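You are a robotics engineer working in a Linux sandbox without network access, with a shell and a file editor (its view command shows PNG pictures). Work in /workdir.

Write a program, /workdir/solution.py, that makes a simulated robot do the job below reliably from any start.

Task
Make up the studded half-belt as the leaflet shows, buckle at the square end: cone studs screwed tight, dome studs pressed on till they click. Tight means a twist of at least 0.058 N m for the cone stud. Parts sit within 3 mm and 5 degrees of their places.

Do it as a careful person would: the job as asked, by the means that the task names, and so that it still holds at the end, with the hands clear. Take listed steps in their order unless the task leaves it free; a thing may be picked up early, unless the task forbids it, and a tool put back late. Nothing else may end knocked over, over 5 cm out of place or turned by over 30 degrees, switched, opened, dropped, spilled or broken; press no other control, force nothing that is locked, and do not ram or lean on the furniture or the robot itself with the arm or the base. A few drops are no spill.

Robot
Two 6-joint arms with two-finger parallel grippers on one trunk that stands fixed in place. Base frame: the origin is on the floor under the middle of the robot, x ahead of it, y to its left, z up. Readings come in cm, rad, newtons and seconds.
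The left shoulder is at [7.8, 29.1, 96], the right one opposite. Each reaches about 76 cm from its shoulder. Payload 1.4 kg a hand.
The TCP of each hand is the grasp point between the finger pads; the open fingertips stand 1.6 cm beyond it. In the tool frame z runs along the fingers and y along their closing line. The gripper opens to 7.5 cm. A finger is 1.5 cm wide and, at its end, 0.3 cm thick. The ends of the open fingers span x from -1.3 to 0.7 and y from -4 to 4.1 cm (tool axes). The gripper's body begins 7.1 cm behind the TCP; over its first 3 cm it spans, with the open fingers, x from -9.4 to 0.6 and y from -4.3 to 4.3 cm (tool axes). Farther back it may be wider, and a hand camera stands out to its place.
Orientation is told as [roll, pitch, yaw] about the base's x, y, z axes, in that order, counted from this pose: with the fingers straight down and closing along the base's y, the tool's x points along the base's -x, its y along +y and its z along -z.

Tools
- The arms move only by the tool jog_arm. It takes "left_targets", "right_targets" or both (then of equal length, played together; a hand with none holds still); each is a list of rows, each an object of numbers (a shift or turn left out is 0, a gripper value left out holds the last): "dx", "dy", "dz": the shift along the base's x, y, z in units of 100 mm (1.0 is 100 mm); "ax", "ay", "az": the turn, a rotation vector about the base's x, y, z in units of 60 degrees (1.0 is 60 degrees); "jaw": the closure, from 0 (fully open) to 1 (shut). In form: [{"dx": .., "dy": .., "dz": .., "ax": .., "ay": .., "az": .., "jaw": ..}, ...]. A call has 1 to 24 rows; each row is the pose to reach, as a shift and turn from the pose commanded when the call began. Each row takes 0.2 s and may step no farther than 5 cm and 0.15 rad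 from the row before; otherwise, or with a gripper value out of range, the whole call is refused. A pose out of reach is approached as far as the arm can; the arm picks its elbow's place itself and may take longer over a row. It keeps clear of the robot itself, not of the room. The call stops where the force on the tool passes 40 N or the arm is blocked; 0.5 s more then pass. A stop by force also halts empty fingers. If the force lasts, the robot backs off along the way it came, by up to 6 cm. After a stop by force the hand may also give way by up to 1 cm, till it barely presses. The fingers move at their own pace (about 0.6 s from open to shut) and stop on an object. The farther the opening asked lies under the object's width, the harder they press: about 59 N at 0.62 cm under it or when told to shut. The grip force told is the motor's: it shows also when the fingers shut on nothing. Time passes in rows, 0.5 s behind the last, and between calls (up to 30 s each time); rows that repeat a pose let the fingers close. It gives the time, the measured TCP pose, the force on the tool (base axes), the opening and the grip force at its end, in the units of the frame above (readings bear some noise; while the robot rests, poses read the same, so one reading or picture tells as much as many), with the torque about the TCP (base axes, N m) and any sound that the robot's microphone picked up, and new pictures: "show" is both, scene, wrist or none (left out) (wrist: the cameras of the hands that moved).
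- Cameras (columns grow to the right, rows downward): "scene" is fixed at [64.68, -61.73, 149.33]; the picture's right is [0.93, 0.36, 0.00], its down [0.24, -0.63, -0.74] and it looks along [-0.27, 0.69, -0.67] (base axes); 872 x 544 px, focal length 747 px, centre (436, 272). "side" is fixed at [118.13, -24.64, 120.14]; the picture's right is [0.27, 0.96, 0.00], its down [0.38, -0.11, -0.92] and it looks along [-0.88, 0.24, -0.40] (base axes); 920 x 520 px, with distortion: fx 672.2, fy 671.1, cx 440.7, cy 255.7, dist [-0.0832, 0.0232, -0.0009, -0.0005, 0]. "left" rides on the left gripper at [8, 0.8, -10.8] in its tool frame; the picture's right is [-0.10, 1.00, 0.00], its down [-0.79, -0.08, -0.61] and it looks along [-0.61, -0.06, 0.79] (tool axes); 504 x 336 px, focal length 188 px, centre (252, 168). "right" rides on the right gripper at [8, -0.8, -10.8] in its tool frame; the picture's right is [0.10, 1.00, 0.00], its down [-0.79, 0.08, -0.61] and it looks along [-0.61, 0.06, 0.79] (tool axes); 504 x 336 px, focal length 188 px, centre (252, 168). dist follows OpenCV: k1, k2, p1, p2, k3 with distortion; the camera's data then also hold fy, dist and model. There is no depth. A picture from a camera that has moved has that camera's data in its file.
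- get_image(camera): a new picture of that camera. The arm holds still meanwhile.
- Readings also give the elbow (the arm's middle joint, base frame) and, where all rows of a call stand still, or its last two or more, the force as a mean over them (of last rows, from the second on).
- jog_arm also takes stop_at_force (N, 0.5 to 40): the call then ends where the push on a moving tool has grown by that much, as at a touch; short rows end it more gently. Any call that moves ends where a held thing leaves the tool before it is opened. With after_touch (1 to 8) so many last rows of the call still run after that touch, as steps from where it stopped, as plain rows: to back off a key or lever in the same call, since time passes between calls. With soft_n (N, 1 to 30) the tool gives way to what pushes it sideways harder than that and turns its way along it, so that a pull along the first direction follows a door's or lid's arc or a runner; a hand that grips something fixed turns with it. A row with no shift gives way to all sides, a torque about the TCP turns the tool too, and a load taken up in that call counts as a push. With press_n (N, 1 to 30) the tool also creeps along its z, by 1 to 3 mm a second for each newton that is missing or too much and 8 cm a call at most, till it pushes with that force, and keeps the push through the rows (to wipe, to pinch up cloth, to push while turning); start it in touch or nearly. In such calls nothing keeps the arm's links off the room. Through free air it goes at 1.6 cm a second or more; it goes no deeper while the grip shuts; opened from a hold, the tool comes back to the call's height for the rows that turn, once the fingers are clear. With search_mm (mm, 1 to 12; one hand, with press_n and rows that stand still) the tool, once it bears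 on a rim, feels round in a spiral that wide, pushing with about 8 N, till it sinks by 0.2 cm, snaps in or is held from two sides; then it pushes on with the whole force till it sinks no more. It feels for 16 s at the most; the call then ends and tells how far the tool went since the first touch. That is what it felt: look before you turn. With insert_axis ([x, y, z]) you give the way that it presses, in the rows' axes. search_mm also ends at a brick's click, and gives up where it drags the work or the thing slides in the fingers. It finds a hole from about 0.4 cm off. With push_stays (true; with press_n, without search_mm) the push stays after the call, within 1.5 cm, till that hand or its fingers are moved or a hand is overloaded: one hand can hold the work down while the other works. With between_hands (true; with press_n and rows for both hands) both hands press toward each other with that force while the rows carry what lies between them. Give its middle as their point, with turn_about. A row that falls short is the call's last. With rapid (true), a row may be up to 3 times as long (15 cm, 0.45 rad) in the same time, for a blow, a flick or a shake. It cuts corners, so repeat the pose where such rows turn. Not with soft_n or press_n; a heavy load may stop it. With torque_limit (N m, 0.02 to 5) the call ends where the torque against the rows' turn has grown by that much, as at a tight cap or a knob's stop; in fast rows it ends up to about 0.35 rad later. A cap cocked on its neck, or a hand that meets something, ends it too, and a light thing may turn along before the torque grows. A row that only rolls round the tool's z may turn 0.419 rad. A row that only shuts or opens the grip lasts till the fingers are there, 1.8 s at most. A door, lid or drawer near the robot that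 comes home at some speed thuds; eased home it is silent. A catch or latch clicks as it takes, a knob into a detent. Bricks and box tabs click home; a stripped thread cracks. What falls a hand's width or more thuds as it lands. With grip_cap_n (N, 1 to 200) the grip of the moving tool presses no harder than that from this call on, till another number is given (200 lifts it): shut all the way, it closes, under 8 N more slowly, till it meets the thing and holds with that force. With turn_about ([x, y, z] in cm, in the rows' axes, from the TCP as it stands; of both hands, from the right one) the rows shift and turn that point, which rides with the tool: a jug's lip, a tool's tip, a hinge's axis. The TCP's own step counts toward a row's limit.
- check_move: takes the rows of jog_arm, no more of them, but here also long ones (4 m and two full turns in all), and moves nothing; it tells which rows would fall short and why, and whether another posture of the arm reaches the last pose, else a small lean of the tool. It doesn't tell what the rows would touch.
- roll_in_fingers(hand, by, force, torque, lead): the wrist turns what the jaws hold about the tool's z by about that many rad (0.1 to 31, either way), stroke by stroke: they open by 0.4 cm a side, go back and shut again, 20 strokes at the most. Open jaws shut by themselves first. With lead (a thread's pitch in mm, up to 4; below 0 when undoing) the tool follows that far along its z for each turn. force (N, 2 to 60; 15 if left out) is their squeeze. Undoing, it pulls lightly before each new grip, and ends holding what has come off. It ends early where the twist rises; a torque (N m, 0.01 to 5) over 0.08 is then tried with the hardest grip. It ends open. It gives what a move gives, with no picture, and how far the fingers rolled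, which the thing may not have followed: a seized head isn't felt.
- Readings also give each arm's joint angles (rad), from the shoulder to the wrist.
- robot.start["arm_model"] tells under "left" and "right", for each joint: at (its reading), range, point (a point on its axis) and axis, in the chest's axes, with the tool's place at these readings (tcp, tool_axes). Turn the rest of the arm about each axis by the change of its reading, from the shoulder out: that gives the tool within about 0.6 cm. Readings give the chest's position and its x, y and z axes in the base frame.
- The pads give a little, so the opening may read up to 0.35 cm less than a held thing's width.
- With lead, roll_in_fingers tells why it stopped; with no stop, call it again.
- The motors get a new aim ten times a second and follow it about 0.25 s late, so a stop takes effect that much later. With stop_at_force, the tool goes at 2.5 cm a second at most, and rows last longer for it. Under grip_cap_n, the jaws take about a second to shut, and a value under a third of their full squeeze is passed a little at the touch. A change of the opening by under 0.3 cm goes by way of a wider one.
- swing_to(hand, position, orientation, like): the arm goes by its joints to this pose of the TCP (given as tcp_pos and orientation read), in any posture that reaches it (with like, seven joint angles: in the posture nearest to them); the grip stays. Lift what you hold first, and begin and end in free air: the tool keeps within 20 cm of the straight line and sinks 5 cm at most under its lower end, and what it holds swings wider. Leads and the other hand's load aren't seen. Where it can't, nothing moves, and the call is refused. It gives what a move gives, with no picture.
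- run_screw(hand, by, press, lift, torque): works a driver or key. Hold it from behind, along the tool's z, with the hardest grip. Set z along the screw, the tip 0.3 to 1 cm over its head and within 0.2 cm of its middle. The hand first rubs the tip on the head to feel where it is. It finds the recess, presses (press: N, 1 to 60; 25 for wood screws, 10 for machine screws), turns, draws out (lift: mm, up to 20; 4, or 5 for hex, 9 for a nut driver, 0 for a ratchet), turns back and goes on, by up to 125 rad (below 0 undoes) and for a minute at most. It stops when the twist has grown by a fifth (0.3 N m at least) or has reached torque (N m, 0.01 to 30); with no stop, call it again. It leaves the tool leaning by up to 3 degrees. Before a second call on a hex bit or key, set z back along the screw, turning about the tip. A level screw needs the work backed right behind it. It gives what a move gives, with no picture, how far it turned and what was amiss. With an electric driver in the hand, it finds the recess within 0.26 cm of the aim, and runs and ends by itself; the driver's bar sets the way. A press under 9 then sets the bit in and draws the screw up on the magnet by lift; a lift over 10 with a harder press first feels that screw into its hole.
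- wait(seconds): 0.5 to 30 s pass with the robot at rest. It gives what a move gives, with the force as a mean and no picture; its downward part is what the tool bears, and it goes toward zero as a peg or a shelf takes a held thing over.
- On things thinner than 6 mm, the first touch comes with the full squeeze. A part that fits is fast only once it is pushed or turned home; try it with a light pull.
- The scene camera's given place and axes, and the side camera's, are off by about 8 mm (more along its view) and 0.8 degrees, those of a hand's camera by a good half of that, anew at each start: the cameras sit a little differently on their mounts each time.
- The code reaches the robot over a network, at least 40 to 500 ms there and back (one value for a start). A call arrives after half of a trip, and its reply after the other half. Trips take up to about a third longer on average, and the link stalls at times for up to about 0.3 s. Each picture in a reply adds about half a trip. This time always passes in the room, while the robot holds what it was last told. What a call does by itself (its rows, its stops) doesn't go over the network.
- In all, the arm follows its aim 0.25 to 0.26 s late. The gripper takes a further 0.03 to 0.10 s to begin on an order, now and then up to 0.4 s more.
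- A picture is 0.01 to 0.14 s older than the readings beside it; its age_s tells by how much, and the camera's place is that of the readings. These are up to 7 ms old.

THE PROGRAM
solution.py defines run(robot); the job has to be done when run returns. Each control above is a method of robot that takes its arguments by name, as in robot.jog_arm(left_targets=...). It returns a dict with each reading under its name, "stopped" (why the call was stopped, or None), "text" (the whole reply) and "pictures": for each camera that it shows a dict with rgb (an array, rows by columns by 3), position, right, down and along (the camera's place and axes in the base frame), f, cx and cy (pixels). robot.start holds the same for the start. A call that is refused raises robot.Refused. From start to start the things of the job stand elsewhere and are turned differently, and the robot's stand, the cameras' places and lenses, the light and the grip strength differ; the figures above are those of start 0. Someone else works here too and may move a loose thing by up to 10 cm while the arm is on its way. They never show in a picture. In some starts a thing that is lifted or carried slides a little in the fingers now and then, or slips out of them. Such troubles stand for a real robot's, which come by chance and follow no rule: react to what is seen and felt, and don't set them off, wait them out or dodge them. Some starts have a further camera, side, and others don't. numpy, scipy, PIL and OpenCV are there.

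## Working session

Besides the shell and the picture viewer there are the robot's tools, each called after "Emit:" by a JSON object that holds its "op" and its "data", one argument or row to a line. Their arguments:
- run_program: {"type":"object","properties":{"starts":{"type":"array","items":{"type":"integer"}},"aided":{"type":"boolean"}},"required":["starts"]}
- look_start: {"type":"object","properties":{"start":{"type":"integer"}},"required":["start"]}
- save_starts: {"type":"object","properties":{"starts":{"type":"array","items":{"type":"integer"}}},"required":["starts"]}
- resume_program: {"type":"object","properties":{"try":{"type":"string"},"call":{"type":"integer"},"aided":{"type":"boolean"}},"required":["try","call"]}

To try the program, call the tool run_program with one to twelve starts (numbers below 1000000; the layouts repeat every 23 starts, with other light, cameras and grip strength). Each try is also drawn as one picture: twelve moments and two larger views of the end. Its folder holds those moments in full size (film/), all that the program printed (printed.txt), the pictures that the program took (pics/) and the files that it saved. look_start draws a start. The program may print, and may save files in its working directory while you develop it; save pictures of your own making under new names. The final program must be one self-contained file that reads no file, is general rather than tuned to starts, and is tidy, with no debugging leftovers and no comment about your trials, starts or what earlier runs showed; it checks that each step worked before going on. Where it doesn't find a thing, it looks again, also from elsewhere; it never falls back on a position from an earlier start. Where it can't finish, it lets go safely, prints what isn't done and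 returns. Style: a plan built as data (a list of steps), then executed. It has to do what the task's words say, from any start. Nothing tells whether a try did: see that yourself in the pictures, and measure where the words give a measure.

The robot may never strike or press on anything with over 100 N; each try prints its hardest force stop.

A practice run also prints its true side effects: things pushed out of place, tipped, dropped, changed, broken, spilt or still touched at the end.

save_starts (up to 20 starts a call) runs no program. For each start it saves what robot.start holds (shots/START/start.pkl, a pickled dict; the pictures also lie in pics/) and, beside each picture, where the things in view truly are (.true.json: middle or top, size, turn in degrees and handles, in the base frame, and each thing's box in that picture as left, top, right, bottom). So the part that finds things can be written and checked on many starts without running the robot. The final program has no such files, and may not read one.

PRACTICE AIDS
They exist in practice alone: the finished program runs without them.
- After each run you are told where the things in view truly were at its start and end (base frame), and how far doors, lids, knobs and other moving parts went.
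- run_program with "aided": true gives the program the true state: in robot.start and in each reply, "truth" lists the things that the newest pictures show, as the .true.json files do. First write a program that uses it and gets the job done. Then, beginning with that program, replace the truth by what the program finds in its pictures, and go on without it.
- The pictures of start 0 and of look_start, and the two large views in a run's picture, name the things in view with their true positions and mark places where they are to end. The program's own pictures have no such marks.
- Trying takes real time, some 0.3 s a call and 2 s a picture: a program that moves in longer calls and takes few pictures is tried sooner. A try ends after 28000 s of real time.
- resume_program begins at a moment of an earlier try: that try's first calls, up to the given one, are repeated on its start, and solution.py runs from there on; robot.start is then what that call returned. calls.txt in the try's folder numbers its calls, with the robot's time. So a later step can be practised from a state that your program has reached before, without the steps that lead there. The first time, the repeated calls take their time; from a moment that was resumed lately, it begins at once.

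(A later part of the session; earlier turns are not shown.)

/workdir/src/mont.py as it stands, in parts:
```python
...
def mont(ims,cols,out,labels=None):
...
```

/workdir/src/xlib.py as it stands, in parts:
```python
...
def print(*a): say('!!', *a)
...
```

```bash
cd /workdir; cat src/harness.py src/xlib.py src/build.py src/xw.py src/rp.py src/off.py src/ed.py src/ld.py brief.sh lg.sh; ls; ls runs | tail -20
```

```text
# ================= dev harness
import pickle, os, sys, time, traceback
np.set_printoptions(precision=2, suppress=True, linewidth=220)
_out = None
def say(*a, **k):
    global _out
    if _out is None: _out = open('out.txt', 'w')
    __import__("builtins").print(*[round(float(x), 2) if isinstance(x, (float, np.floating)) else x for x in a], file=_out, flush=True, **k)
def extra(r):
    return ' | '.join(l for l in r['text'].split('\n') if not l.startswith(('left_', 'right_', 'chest', 't:', 'left joints', 'right joints', 'pictures')))
class Spy:
    def __init__(s, robot, n=0):
        s._r, s.start, s.Refused, s.n, s.log, s.truth = robot, robot.start, robot.Refused, n, [], robot.start.get('truth')
    def __getattr__(s, name):
        def f(**kw):
            s.n += 1
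            r = getattr(s._r, name)(**kw)
            if r.get('truth') and r.get('pictures'): s.truth = r['truth']
            s.log.append((s.n, name, kw, {k: v for k, v in r.items() if k != 'pictures'}))
            e = re.sub(r'stops so far: [^|]*(\| )?', '', extra(r))
            if e and name != 'get_image': say('   #%d' % s.n, e[:110])
            return r
        return f
def draw(view, sc=2):
    im = cv2.resize(np.ascontiguousarray(view.rgb[..., ::-1].astype(np.uint8)), None, fx=sc, fy=sc, interpolation=cv2.INTER_CUBIC)
    e = Edges(view, view.things).search(1.5)
    for uv, w, m in zip(e.uv, e.weight, e.miss()):
        cv2.circle(im, tuple(int(round(k)) for k in (uv + .5) * sc - .5), 0, (255, 0, 0) if w < 0.3 else (0, 255, 0) if abs(m) < 0.5 else (0, 0, 255), -1)
    return im[:460] if view.size[0] < 600 else im
OFF = {'buckle tab': -1.8, 'ring tab': -1.25, 'backing strap': -0.5}
def true_frame(spy):
    if not hasattr(Spy, 'W'):
        L = pickle.load(open('/workdir/tmp/layouts.pkl', 'rb'))
        f = [t for t in spy.truth if t['name'] == 'filler strip'][0]['centre']
        i = min(L, key=lambda i: min(norm(p[:2] - f[:2]) for k, p, R in L[i]['things'] if k == 'filler strip'))
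        k, p, R = L[i]['things'][0]
        Spy.W = Pose(p, rot(round(bearing(R[:, 0]) / (45 * DEG)) * 45 * DEG * UP)).inverse()
    return Spy.W
def truth(b, t):
    if not b.robot.truth: return ''
    W = true_frame(b.robot); own = Thing(t.kind).corners
    c = t.at([OFF.get(t.kind, 0), 0, (own[:, 2].max() + own[:, 2].min()) / 2])
    m = [x for x in b.robot.truth if x['name'] == t.kind]
    if not m: return ''
    x = min(m, key=lambda x: norm(W.at(x['centre']) - c))
    return f"[true-est {W.at(x['centre']) - c} foot {x['foot_top_z'][0] - 74:.1f} tilt {x.get('tilt')} yaw {x.get('yaw')}]"
_look = Bench.look
LOOKS = []
def look(b, arm, *a, **k):
    before = arm.tool.shifted(); g0 = arm.held and arm.tool.inverse() @ arm.held; t = time.time()
    view = _look(b, arm, *a, **k)
    s = ''; LOOKS.append((b.robot.n, arm.name, arm.joints, None, before.p, before.R, arm.tool.p, arm.tool.R, arm.errors, arm.base.p, arm.base.R))
    if arm.held:
        g = arm.tool.inverse() @ arm.held
        s = f'held {g.p - g0.p} {rotvec(g.R @ g0.R.T) / DEG} m={arm.held.match or 0:.2f} {truth(b, arm.held)}'
    low = [f'{t.kind}:{t.match:.1f}' for t in b.things if t.shown > 15 and t.match < 0.3]
    say(f'  look#{b.robot.n}', arm.name[0], arm.tool.p - before.p, round(norm(rotvec(arm.tool.R @ before.R.T)) / DEG, 1), f'M{matching(b.standing()):.2f}', s, *low)
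    os.makedirs('v', exist_ok=True); cv2.imwrite(f'v/{b.robot.n:03d}{arm.name[0]}.jpg', draw(view), [1, 95, cv2.IMWRITE_JPEG_SAMPLING_FACTOR, cv2.IMWRITE_JPEG_SAMPLING_FACTOR_444])
    return view
Bench.look = look
class _P(pickle.Pickler):
    def persistent_id(s, o):
        if isinstance(o, View) and o.size[0] > 600: return ('view', dict(f=o.f, cx=o.centre[0] + .5, cy=o.centre[1] + .5, rgb=o.rgb.astype(np.uint8)), o.p, o.R)
        if isinstance(o, Spy): return ('robot',)
        if isinstance(o, Shape): return ('shape', [k for k, v in SHAPES.items() if v is o][0])
        if isinstance(o, type) and globals().get(o.__name__) is o and o.__module__ == Pose.__module__: return ('class', o.__name__)
def checkpoint(b, tag=''):
    os.makedirs('ck', exist_ok=True)
    with open(f'ck/{b.robot.n}.pkl', 'wb') as f: _P(f).dump((b, getattr(Spy, 'W', None)))
def restore(path, spy):
    class U(pickle.Unpickler):
        def persistent_load(s, k): return spy if k[0] == 'robot' else View(k[1], Pose(*k[2:])) if k[0] == 'view' else SHAPES[k[1]] if k[0] == 'shape' else globals()[k[1]]
    b, W = U(open(path, 'rb')).load()
    if W is not None: Spy.W = W
    Thing.covered = False
    return b
def st(arm):
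    r = arm.reply; n = arm.name
    return f"#{arm.robot.n} F{np.array(r[n+'_wrist_force'])} T{np.array(r[n+'_torque'])} w{r[n+'_grip_width']} g{r[n+'_grasp_force']}"
def rawtruth(b, t):
    W = true_frame(b.robot)
    m = [x for x in b.robot.truth if x['name'] == t.kind]
    return min(m, key=lambda x: norm(W.at(x['centre']) - t.p))

T0 = time.time()
def print(*a): say('!!', *a)
_take_up = take_up
def take_up(b, thing, c):
    y, r, p = Rotation.from_matrix(c.grip.R @ DOWN).as_euler('ZXY') / DEG
    say(f'  take {type(c.grip).__name__} {c.arm.name} cost {c.cost:.1f} pitch {-p:.0f} roll {r:.0f} at {c.grip.point} from {thing.p} to {c.end.p} spare {c.arm.solve(c.start @ c.grip)[1]:.1f} {c.arm.solve(c.end @ c.grip)[1]:.1f}')
    _take_up(b, thing, c); say('   got', st(c.arm))
_carry_out = carry_out
def carry_out(b, step):
    say(f'== {step.part} {step.x} #{b.robot.n} t={b.robot.log[-1][3].get("t") if b.robot.log else 0} real={time.time() - T0:.0f}'); checkpoint(b)
    _carry_out(b, step)
_run = run
_Bench = Bench
def whole(robot, ck=None, steps=None):
    global leaflet, prepare
    spy = Spy(robot, ck[1] if ck else 0)
    if spy.truth and not ck: true_frame(spy)
    if steps is not None:
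        plan = [leaflet()[i] for i in steps]; leaflet = lambda: plan
    if ck:
        b = restore(f'/workdir/runs/{ck[0]}/ck/{ck[1]}.pkl', spy)
        Bench.__init__ = lambda s, r: vars(s).update(vars(b)); prepare = lambda b: None
    try: _run(spy)
    except Exception: say(traceback.format_exc())
    say(f'end real={time.time() - T0:.0f}')
    pickle.dump((spy.log, LOOKS), open('log.pkl', 'wb'))
import sys,re
mods=['geom','shapes','vis','survey','arm','cell','grasp','skills','job']
import os
mods=[m for m in mods if os.path.exists(f'/workdir/src/{m}.py')]
src=[re.sub(r'^from (%s) import \*\n\n?'%'|'.join(mods),'',open(f'/workdir/src/{m}.py').read(),flags=re.M) for m in mods]
s='\n\n'.join(src)
if len(sys.argv)==1: s=re.sub(r'^ *say\(.*\n','',s,flags=re.M)
else:
    s+=open('/workdir/src/harness.py').read()+open('/workdir/src/xlib.py').read()+'\n'+'\n'.join(sys.argv[2:])+'\n'+open('/workdir/src/'+sys.argv[1]).read()
open('/workdir/solution.py','w').write(s); compile(s,'solution.py','exec'); print(len(s.split('\n')),'lines')
def run(robot):
    whole(robot, globals().get('CK'), globals().get('STEPS'))
"""replay(run, ck, stop): feeds a run's logged replies to its own code from a checkpoint till a call"""
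import pickle, glob, json, os, cv2, numpy as np
class Stop(BaseException): pass
def pictures(run, log):
    files = sorted(glob.glob(f'/workdir/runs/{run}/pics/*.png'), key=lambda f: int(os.path.basename(f).split('_')[0]))
    want = [(n, kw.get('camera') or [k[:-8] for k in kw if k.endswith('_targets')][0]) for n, name, kw, r in log if name == 'get_image' or kw.get('show') == 'wrist']
    return {n: (c, f) for (n, c), f in zip(want, files[len(files) - len(want):])}
def pic(f):
    return dict(json.load(open(f[:-3] + 'json')), rgb=cv2.imread(f)[..., ::-1].copy())
def replay(run, ck, stop, step, src=None, ckrun=None, snap=False):
    src = src or f'/workdir/runs/{run}/solution.py'
    G = {'__name__': '<run_path>'}; exec(compile(open(src).read(), src, 'exec'), G)
    G['say'] = lambda *a, **k: print(*[round(float(x), 2) if isinstance(x, (float, np.floating)) else x for x in a])
    log = pickle.load(open(f'/workdir/runs/{run}/log.pkl', 'rb'))[0]; P = pictures(run, log); L = {e[0]: e for e in log}
    os.makedirs('/workdir/tmp/rp', exist_ok=True); os.chdir('/workdir/tmp/rp')
    class R:
        start = {}; Refused = KeyError
        def __getattr__(s, name):
            def f(**kw):
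                if spy.n > stop: spy.n -= 1; raise Stop
                n, nm, _, r = L[spy.n]; assert nm == name, (n, nm, name)
                return dict(r, pictures={P[n][0]: pic(P[n][1])} if n in P else {})
            return f
    spy = G['Spy'](R(), ck); b = G['restore'](f'/workdir/runs/{ckrun or run}/ck/{ck}.pkl', spy)
    if snap:
        G['say'] = lambda *a, **k: 0; old = G['Bench'].look
        def look(b, arm):
            if not arm.reply.get('pictures', {}).get(arm.name): arm.reply = dict(arm.reply, pictures={arm.name: b.picture(arm.name)})
            b.who, b.tr = arm.name, spy.truth; G['checkpoint'](b); return old(b, arm)
        G['Bench'].look = look
    try: G['_carry_out'](b, G['leaflet']()[step])
    except Stop: pass
    except G['Trouble'] as t: print('Trouble', t)
    return G, b
def code(src='/workdir/solution.py'):
    G = {'__name__': '<run_path>'}; exec(compile(open(src).read(), src, 'exec'), G)
    G['say'] = lambda *a, **k: print(*[round(float(x), 2) if isinstance(x, (float, np.floating)) else x for x in a], **k)
    os.makedirs('/workdir/tmp/rp', exist_ok=True); os.chdir('/workdir/tmp/rp'); return G
def snap(G, n, path=None):
    class R: start = {}; Refused = KeyError
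    spy = G['Spy'](R, n); b = G['restore'](path or f'/workdir/tmp/rp/ck/{n}.pkl', spy); spy.truth = getattr(b, 'tr', None)
    return b, b.arms[getattr(b, 'who', '') == 'right']
def zoom(G, view, p, half=22, sc=8):
    u, v = np.rint(view.project(p)).astype(int) - half; u, v = max(u, 0), max(v, 0)
    im = cv2.resize(np.ascontiguousarray(view.rgb[v:v + 2 * half, u:u + 2 * half, ::-1].astype(np.uint8)), None, fx=sc, fy=sc, interpolation=cv2.INTER_CUBIC)
    e = G['Edges'](view, view.things).search(1.5)
    for uv, w, m in zip(e.uv, e.weight, e.miss()):
        cv2.circle(im, tuple(int(round(k)) for k in (uv - [u, v] + .5) * sc - .5), 1, (255, 0, 0) if w < 0.3 else (0, 255, 0) if abs(m) < 0.5 else (0, 0, 255), -1)
    return im
def show(ims, cols=5):
    h, w = max(i.shape[0] for i in ims), max(i.shape[1] for i in ims); cols = min(cols, len(ims))
    ims = [np.pad(i, ((0, h - i.shape[0]), (0, w - i.shape[1]), (0, 0))) for i in ims] + [np.zeros((h, w, 3), np.uint8)] * (-len(ims) % cols)
    cv2.imwrite('/workdir/tmp/m.png', np.vstack([np.hstack(ims[i:i + cols]) for i in range(0, len(ims), cols)]))
from grasp import *
from dbg import *
class R0: pass
def bench_of(i):
    r=R0(); r.start=pickle.load(open(f'/workdir/shots/{i}/start.pkl','rb'))
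    b=Bench(r); W,things,cam=layout(i)
    b.things=things; b.mat,b.strap=things[:2]; b.scene=View(r.start['pictures']['scene'],cam)
    for a in b.arms: a.base=W; a.take(r.start)
    return b
def gdesc(grip):
    y,r,p=Rotation.from_matrix(grip.R@DOWN).as_euler('ZXY')/DEG
    return -p,r,grip.at([0,0,1.2])[0]
def rep(f, *pairs):
    p = '/workdir/src/' + f; s = open(p).read()
    for a, b in zip(pairs[::2], pairs[1::2]):
        assert s.count(a) == 1, (f, s.count(a), a[:70])
        s = s.replace(a, b)
    open(p, 'w').write(s)
def between(f, a, b, new):
    p = '/workdir/src/' + f; s = open(p).read()
    assert s.count(a) == 1, (f, s.count(a), a)
    i = s.index(a); j = s.index(b, i + 1) if b else len(s)
    open(p, 'w').write(s[:i] + new + s[j:])
import runpy, pickle, sys, glob
import numpy as np
def load(run, n=None, src='/workdir/solution.py'):
    G = {'__name__': '<run_path>'}
    exec(compile(open(src).read(), src, 'exec'), G)
    G['say'] = lambda *a: print(*a)
    class R: start = {}; Refused = Exception
    spy = G['Spy'](R, n or 0)
    b = G['restore'](f'/workdir/runs/{run}/ck/{n}.pkl', spy) if n else None
    log, looks = pickle.load(open(f'/workdir/runs/{run}/log.pkl', 'rb'))
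    return G, b, log, looks
cd /workdir; date; n=${1:-$(ls runs | tail -1 | cut -d_ -f1)}; for d in runs/${n}_start*; do echo $d; grep -E '^(==|!!|end|Traceback|[A-Za-z]*Error)' $d/out.txt | sed -E 's/^== ([a-z]{4})[a-z ]* (-?[0-9.]+) (#[0-9]+).*/\1\3/' | cut -c1-100 | tr '\n' ' '; echo; done
# lg.sh run from to [width]
cd /workdir; python3 - "$@" <<'P'
import sys,re
a,b=int(sys.argv[2]),int(sys.argv[3]); w=int(sys.argv[4]) if len(sys.argv)>4 else 140; n=0
for l in open(f'runs/{sys.argv[1]}/out.txt'):
    m=re.search(r'#(\d+)',l)
    if m: n=int(m[1])
    if a<=n<=b:
        l=re.sub(r' T\[[^]]*\]','',l); l=re.sub(r'(held \[[^]]*\]) \[[^]]*\]',r'\1',l); l=re.sub(r'\[ +','[',l); l=re.sub(r' +\]',']',l); l=re.sub(r' +',' ',l); l=re.sub(r'(?<![\d])0\.(?=\d)','.',l); l=re.sub(r'-?0\.(?=[ \]])','0',l); l=l.replace('true-est ','').replace('look#','#')
        print(l.strip()[:w])
P
brief.sh
dev
last.sh
lg.sh
pics
runs
shots
solution.py
src
start0
tmp
030_start37
030_start41
030_start44
031_start30
032_start26
032_start30
032_start36
032_start44
033_start30
034_start30
035_start23
035_start36
035_start44
035_start47
035_start51
035_start52
035_start59
035_start63
035_start64
035_start66
```

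Emit:
{"op": "save_starts", "data": {
  "starts": [47,63,100,101,102,103,104,105,106,107,108,109,110,111,112,113,114,115,116,117]
}}

```text
shots/47: start.pkl, pics/000_scene.true.json, pics/000_right.true.json, pics/000_left.true.json, pics/000_side.true.json
shots/63: start.pkl, pics/000_scene.true.json, pics/000_right.true.json, pics/000_left.true.json, pics/000_side.true.json
shots/100: start.pkl, pics/000_scene.true.json, pics/000_right.true.json, pics/000_left.true.json, pics/000_side.true.json
shots/101: start.pkl, pics/000_scene.true.json, pics/000_right.true.json, pics/000_left.true.json, pics/000_side.true.json
shots/102: start.pkl, pics/000_scene.true.json, pics/000_right.true.json, pics/000_left.true.json, pics/000_side.true.json
shots/103: start.pkl, pics/000_scene.true.json, pics/000_right.true.json, pics/000_left.true.json, pics/000_side.true.json
shots/104: start.pkl, pics/000_scene.true.json, pics/000_right.true.json, pics/000_left.true.json, pics/000_side.true.json
shots/105: start.pkl, pics/000_scene.true.json, pics/000_right.true.json, pics/000_left.true.json, pics/000_side.true.json
shots/106: start.pkl, pics/000_scene.true.json, pics/000_right.true.json, pics/000_left.true.json, pics/000_side.true.json
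shots/107: start.pkl, pics/000_scene.true.json, pics/000_right.true.json, pics/000_left.true.json, pics/000_side.true.json
shots/108: start.pkl, pics/000_scene.true.json, pics/000_right.true.json, pics/000_left.true.json, pics/000_side.true.json
shots/109: start.pkl, pics/000_scene.true.json, pics/000_right.true.json, pics/000_left.true.json, pics/000_side.true.json
shots/110: start.pkl, pics/000_scene.true.json, pics/000_right.true.json, pics/000_left.true.json, pics/000_side.true.json
shots/111: start.pkl, pics/000_scene.true.json, pics/000_right.true.json, pics/000_left.true.json, pics/000_side.true.json
shots/112: start.pkl, pics/000_scene.true.json, pics/000_right.true.json, pics/000_left.true.json, pics/000_side.true.json
shots/113: start.pkl, pics/000_scene.true.json, pics/000_right.true.json, pics/000_left.true.json, pics/000_side.true.json
shots/114: start.pkl, pics/000_scene.true.json, pics/000_right.true.json, pics/000_left.true.json, pics/000_side.true.json
shots/115: start.pkl, pics/000_scene.true.json, pics/000_right.true.json, pics/000_left.true.json, pics/000_side.true.json
shots/116: start.pkl, pics/000_scene.true.json, pics/000_right.true.json, pics/000_left.true.json, pics/000_side.true.json
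shots/117: start.pkl, pics/000_scene.true.json, pics/000_right.true.json, pics/000_left.true.json, pics/000_side.true.json
```

Emit:
{"op": "save_starts", "data": {
  "starts": [118,119,120,121,122,123,124,125,126,127,128,129,130,131,132,133,134,135,136,137]
}}

```text
shots/118: start.pkl, pics/000_scene.true.json, pics/000_right.true.json, pics/000_left.true.json, pics/000_side.true.json
shots/119: start.pkl, pics/000_scene.true.json, pics/000_right.true.json, pics/000_left.true.json, pics/000_side.true.json
shots/120: start.pkl, pics/000_scene.true.json, pics/000_right.true.json, pics/000_left.true.json, pics/000_side.true.json
shots/121: start.pkl, pics/000_scene.true.json, pics/000_right.true.json, pics/000_left.true.json, pics/000_side.true.json
shots/122: start.pkl, pics/000_scene.true.json, pics/000_right.true.json, pics/000_left.true.json, pics/000_side.true.json
shots/123: start.pkl, pics/000_scene.true.json, pics/000_right.true.json, pics/000_left.true.json, pics/000_side.true.json
shots/124: start.pkl, pics/000_scene.true.json, pics/000_right.true.json, pics/000_left.true.json, pics/000_side.true.json
shots/125: start.pkl, pics/000_scene.true.json, pics/000_right.true.json, pics/000_left.true.json, pics/000_side.true.json
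shots/126: start.pkl, pics/000_scene.true.json, pics/000_right.true.json, pics/000_left.true.json, pics/000_side.true.json
shots/127: start.pkl, pics/000_scene.true.json, pics/000_right.true.json, pics/000_left.true.json, pics/000_side.true.json
shots/128: start.pkl, pics/000_scene.true.json, pics/000_right.true.json, pics/000_left.true.json, pics/000_side.true.json
shots/129: start.pkl, pics/000_scene.true.json, pics/000_right.true.json, pics/000_left.true.json, pics/000_side.true.json
shots/130: start.pkl, pics/000_scene.true.json, pics/000_right.true.json, pics/000_left.true.json, pics/000_side.true.json
shots/131: start.pkl, pics/000_scene.true.json, pics/000_right.true.json, pics/000_left.true.json, pics/000_side.true.json
shots/132: start.pkl, pics/000_scene.true.json, pics/000_right.true.json, pics/000_left.true.json, pics/000_side.true.json
shots/133: start.pkl, pics/000_scene.true.json, pics/000_right.true.json, pics/000_left.true.json, pics/000_side.true.json
shots/134: start.pkl, pics/000_scene.true.json, pics/000_right.true.json, pics/000_left.true.json, pics/000_side.true.json
shots/135: start.pkl, pics/000_scene.true.json, pics/000_right.true.json, pics/000_left.true.json, pics/000_side.true.json
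shots/136: start.pkl, pics/000_scene.true.json, pics/000_right.true.json, pics/000_left.true.json, pics/000_side.true.json
shots/137: start.pkl, pics/000_scene.true.json, pics/000_right.true.json, pics/000_left.true.json, pics/000_side.true.json
```

Emit:
{"op": "save_starts", "data": {
  "starts": [138,139,140,141,142,143,144,145,146,147,148,149,150,151,152,153,154,155,156,157]
}}

```text
shots/138: start.pkl, pics/000_scene.true.json, pics/000_right.true.json, pics/000_left.true.json, pics/000_side.true.json
shots/139: start.pkl, pics/000_scene.true.json, pics/000_right.true.json, pics/000_left.true.json, pics/000_side.true.json
shots/140: start.pkl, pics/000_scene.true.json, pics/000_right.true.json, pics/000_left.true.json, pics/000_side.true.json
shots/141: start.pkl, pics/000_scene.true.json, pics/000_right.true.json, pics/000_left.true.json, pics/000_side.true.json
shots/142: start.pkl, pics/000_scene.true.json, pics/000_right.true.json, pics/000_left.true.json, pics/000_side.true.json
shots/143: start.pkl, pics/000_scene.true.json, pics/000_right.true.json, pics/000_left.true.json, pics/000_side.true.json
shots/144: start.pkl, pics/000_scene.true.json, pics/000_right.true.json, pics/000_left.true.json, pics/000_side.true.json
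shots/145: start.pkl, pics/000_scene.true.json, pics/000_right.true.json, pics/000_left.true.json, pics/000_side.true.json
shots/146: start.pkl, pics/000_scene.true.json, pics/000_right.true.json, pics/000_left.true.json, pics/000_side.true.json
shots/147: start.pkl, pics/000_scene.true.json, pics/000_right.true.json, pics/000_left.true.json, pics/000_side.true.json
shots/148: start.pkl, pics/000_scene.true.json, pics/000_right.true.json, pics/000_left.true.json, pics/000_side.true.json
shots/149: start.pkl, pics/000_scene.true.json, pics/000_right.true.json, pics/000_left.true.json, pics/000_side.true.json
shots/150: start.pkl, pics/000_scene.true.json, pics/000_right.true.json, pics/000_left.true.json, pics/000_side.true.json
shots/151: start.pkl, pics/000_scene.true.json, pics/000_right.true.json, pics/000_left.true.json, pics/000_side.true.json
shots/152: start.pkl, pics/000_scene.true.json, pics/000_right.true.json, pics/000_left.true.json, pics/000_side.true.json
shots/153: start.pkl, pics/000_scene.true.json, pics/000_right.true.json, pics/000_left.true.json, pics/000_side.true.json
shots/154: start.pkl, pics/000_scene.true.json, pics/000_right.true.json, pics/000_left.true.json, pics/000_side.true.json
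shots/155: start.pkl, pics/000_scene.true.json, pics/000_right.true.json, pics/000_left.true.json, pics/000_side.true.json
shots/156: start.pkl, pics/000_scene.true.json, pics/000_right.true.json, pics/000_left.true.json, pics/000_side.true.json
shots/157: start.pkl, pics/000_scene.true.json, pics/000_right.true.json, pics/000_left.true.json, pics/000_side.true.json
```

```bash
cd /workdir; cat src/dbg.py; cat src/mont.py; ls src; nproc; ls shots | wc -l; ls shots/100 shots/100/pics
```

```text
from vis import *
import pickle, json, glob, time, sys
from mont import mont
np.set_printoptions(precision=3, suppress=True, linewidth=200)
def layout(i):
    L=pickle.load(open('/workdir/tmp/layouts.pkl','rb'))[i]
    W=Pose(*L['things'][0][1:]).inverse()
    return W,[Thing('backing strap' if k=='belt' else k,W@Pose(p,R)) for k,p,R in L['things']],W@Pose(*L['cam'])
def campose(pic):
    u,_,vt=np.linalg.svd(np.c_[pic['right'],pic['down'],pic['along']]); return Pose(pic['position'],u@vt)
def draw(view,e=None,sc=2,crop=None,gamma=1):
    im=np.ascontiguousarray((255*(view.rgb[...,::-1]/255)**gamma).astype(np.uint8))
    x0,y0,x1,y1=crop or (0,0,*view.size)
    im=cv2.resize(im[y0:y1,x0:x1],None,fx=sc,fy=sc,interpolation=cv2.INTER_CUBIC)
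    if e is None: e=Edges(view,view.things).search(1.5)
    if e is not False:
      for uv,w,m in zip(view.project(e.points()),e.weight,e.miss()):
        c=(255,0,0) if w<0.3 else (0,255,0) if abs(m)<0.5 else (0,0,255)
        q=((uv-[x0,y0]+.5)*sc-.5)
        cv2.circle(im,tuple(int(round(k)) for k in q),1 if sc>2 else 0,c,-1)
    return im
def all_truth(i):
    th={}
    for f in glob.glob(f'/workdir/shots/{i}/pics/*.true.json'):
        for t in json.load(open(f))['things']: th[(t['name'],tuple(t['centre']))]=t
    return list(th.values())
import sys,cv2,numpy as np
def mont(ims,cols,out,labels=None):
    h=max(i.shape[0] for i in ims);w=max(i.shape[1] for i in ims)
    rows=(len(ims)+cols-1)//cols
    M=np.zeros((rows*h,cols*w,3),np.uint8)
    for k,i in enumerate(ims):
        y,x=k//cols*h,k%cols*w
        M[y:y+i.shape[0],x:x+i.shape[1]]=i
        if labels: cv2.putText(M,str(labels[k]),(x+3,y+13),0,0.45,(0,255,255),1)
    cv2.imwrite(out,M)
if __name__=='__main__':
    # mont.py cols scale x0,y0,x1,y1|- files
    cols=int(sys.argv[1]);sc=float(sys.argv[2]);crop=sys.argv[3]
    ims=[]
    for f in sys.argv[4:]:
        i=cv2.imread(f)
        if crop!='-':
            a=list(map(int,crop.split(',')));i=i[a[1]:a[3],a[0]:a[2]]
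        ims.append(cv2.resize(i,None,fx=sc,fy=sc,interpolation=cv2.INTER_CUBIC if sc>1 else cv2.INTER_AREA))
    mont(ims,cols,'/workdir/tmp/m.png',[f.split('/')[-1][:-4] for f in sys.argv[4:]])
arm.py
build.py
cell.py
cmd.py
dbg.py
ed.py
fit2.py
fr.py
geom.py
grasp.py
harness.py
job.py
ld.py
mont.py
off.py
rp.py
shapes.py
skills.py
survey.py
t1.py
t2.py
t3.py
t4.py
t5.py
t6.py
t7.py
tr.py
vis.py
x1.py
x2.py
x3.py
x4.py
x5.py
x6.py
xlib.py
xw.py
2
83
shots/100:
pics
start.pkl

shots/100/pics:
000_left.json
000_left.png
000_left.true.json
000_right.json
000_right.png
000_right.true.json
000_scene.json
000_scene.png
000_scene.true.json
000_side.json
000_side.png
000_side.true.json
```

```bash
cd /workdir/src; export OPENBLAS_NUM_THREADS=1; cat > /tmp/m1.py <<'E'
import sys; sys.path.insert(0,'/workdir/src')
import cv2, numpy as np, os
from mont import mont
ids=[47,63]+list(range(100,158))
ims=[]
for i in ids:
    a=cv2.resize(cv2.imread(f'/workdir/shots/{i}/pics/000_scene.png'),(150,94),interpolation=cv2.INTER_AREA)
    l=cv2.resize(cv2.imread(f'/workdir/shots/{i}/pics/000_left.png'),(75,50),interpolation=cv2.INTER_AREA)
    r=cv2.resize(cv2.imread(f'/workdir/shots/{i}/pics/000_right.png'),(75,50),interpolation=cv2.INTER_AREA)
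    ims.append(np.vstack([a,np.hstack([l,r])]))
mont(ims,10,'/workdir/tmp/m.png',ids)
print([i for i in ids if not os.path.exists(f'/workdir/shots/{i}/pics/000_side.png')])
E
python /tmp/m1.py
```

```text
[]
```

View /workdir/tmp/m.png

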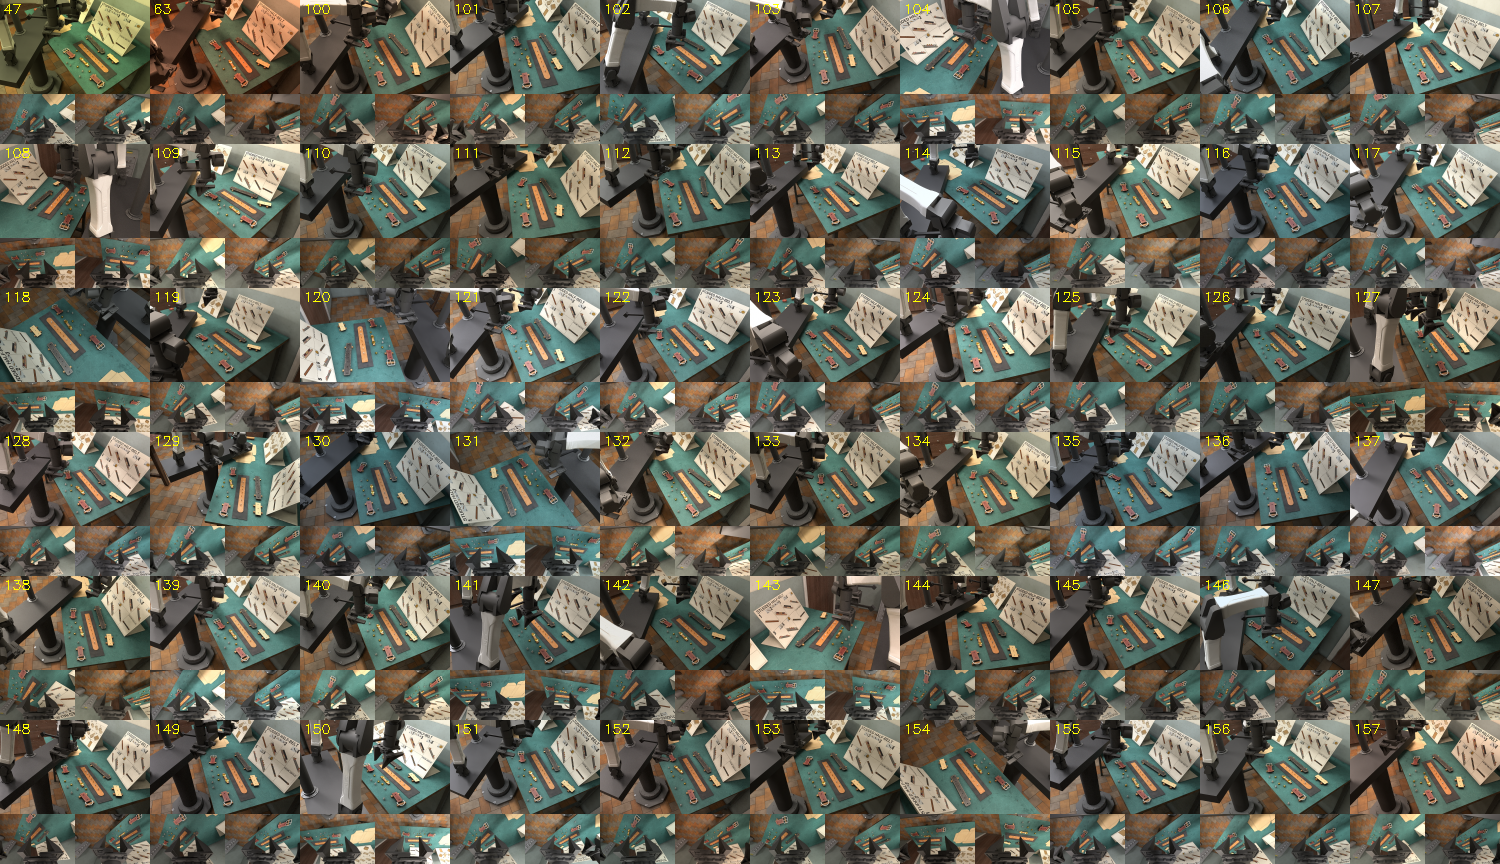

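```bash
cd /workdir/src; export OPENBLAS_NUM_THREADS=1; python mont.py 2 0.8 - ../shots/47/pics/000_scene.png ../shots/63/pics/000_scene.png ../shots/47/pics/000_side.png ../shots/63/pics/000_side.png ../shots/116/pics/000_scene.png ../shots/132/pics/000_scene.png; cat ../shots/47/pics/000_scene.json; cat ../shots/116/pics/000_scene.json; cat t3.py | head -40
```

```text
{"position": [56.15, -72.82, 149.56], "right": [0.9788, 0.2049, 0.0], "down": [0.1439, -0.6876, -0.7117], "along": [-0.1458, 0.6966, -0.7025], "f": 747.3, "cx": 436.0, "cy": 272.0, "age_s": 0.119}{"position": [67.5, -72.95, 146.45], "right": [0.9329, 0.3601, 0.0], "down": [0.2466, -0.6389, -0.7287], "along": [-0.2624, 0.6798, -0.6849], "f": 747.3, "cx": 436.0, "cy": 272.0, "age_s": 0.063}from dbg import *
from survey import *
for i in range(23):
    pic=pickle.load(open(f'../shots/{i}/start.pkl','rb'))['pictures']['scene']; t=time.time()
    v=find_mat(pic); v=v and View(pic,v,[Thing('mat'),Thing('backing strap')]); t1=time.time()
    if v is None: print(i,'no mat'); continue
    find_kit(v); W,th,cam=layout(i); t2=time.time()
    s=''
    for k in (sys.argv[1:] or KIT):
        m=[x for x in v.things if x.kind==k]
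        e=[min(norm(x.p-y.p) for y in th if y.kind==k or "rest" in k) for x in m]
        s+=f' {k[:2]}{"" if len(m)==KIT[k] else "!!%d"%len(m)} '+(f'{max(e):.1f}/{min(getattr(x,"score",0) for x in m):.1f}/{min(x.match for x in m):.1f}' if m else '')
    B=v@camera_pose(pic).inverse()
    print(i,(B.inverse().p-W.inverse().p).round(1),s,round(t1-t,1),round(t2-t1,1))
```

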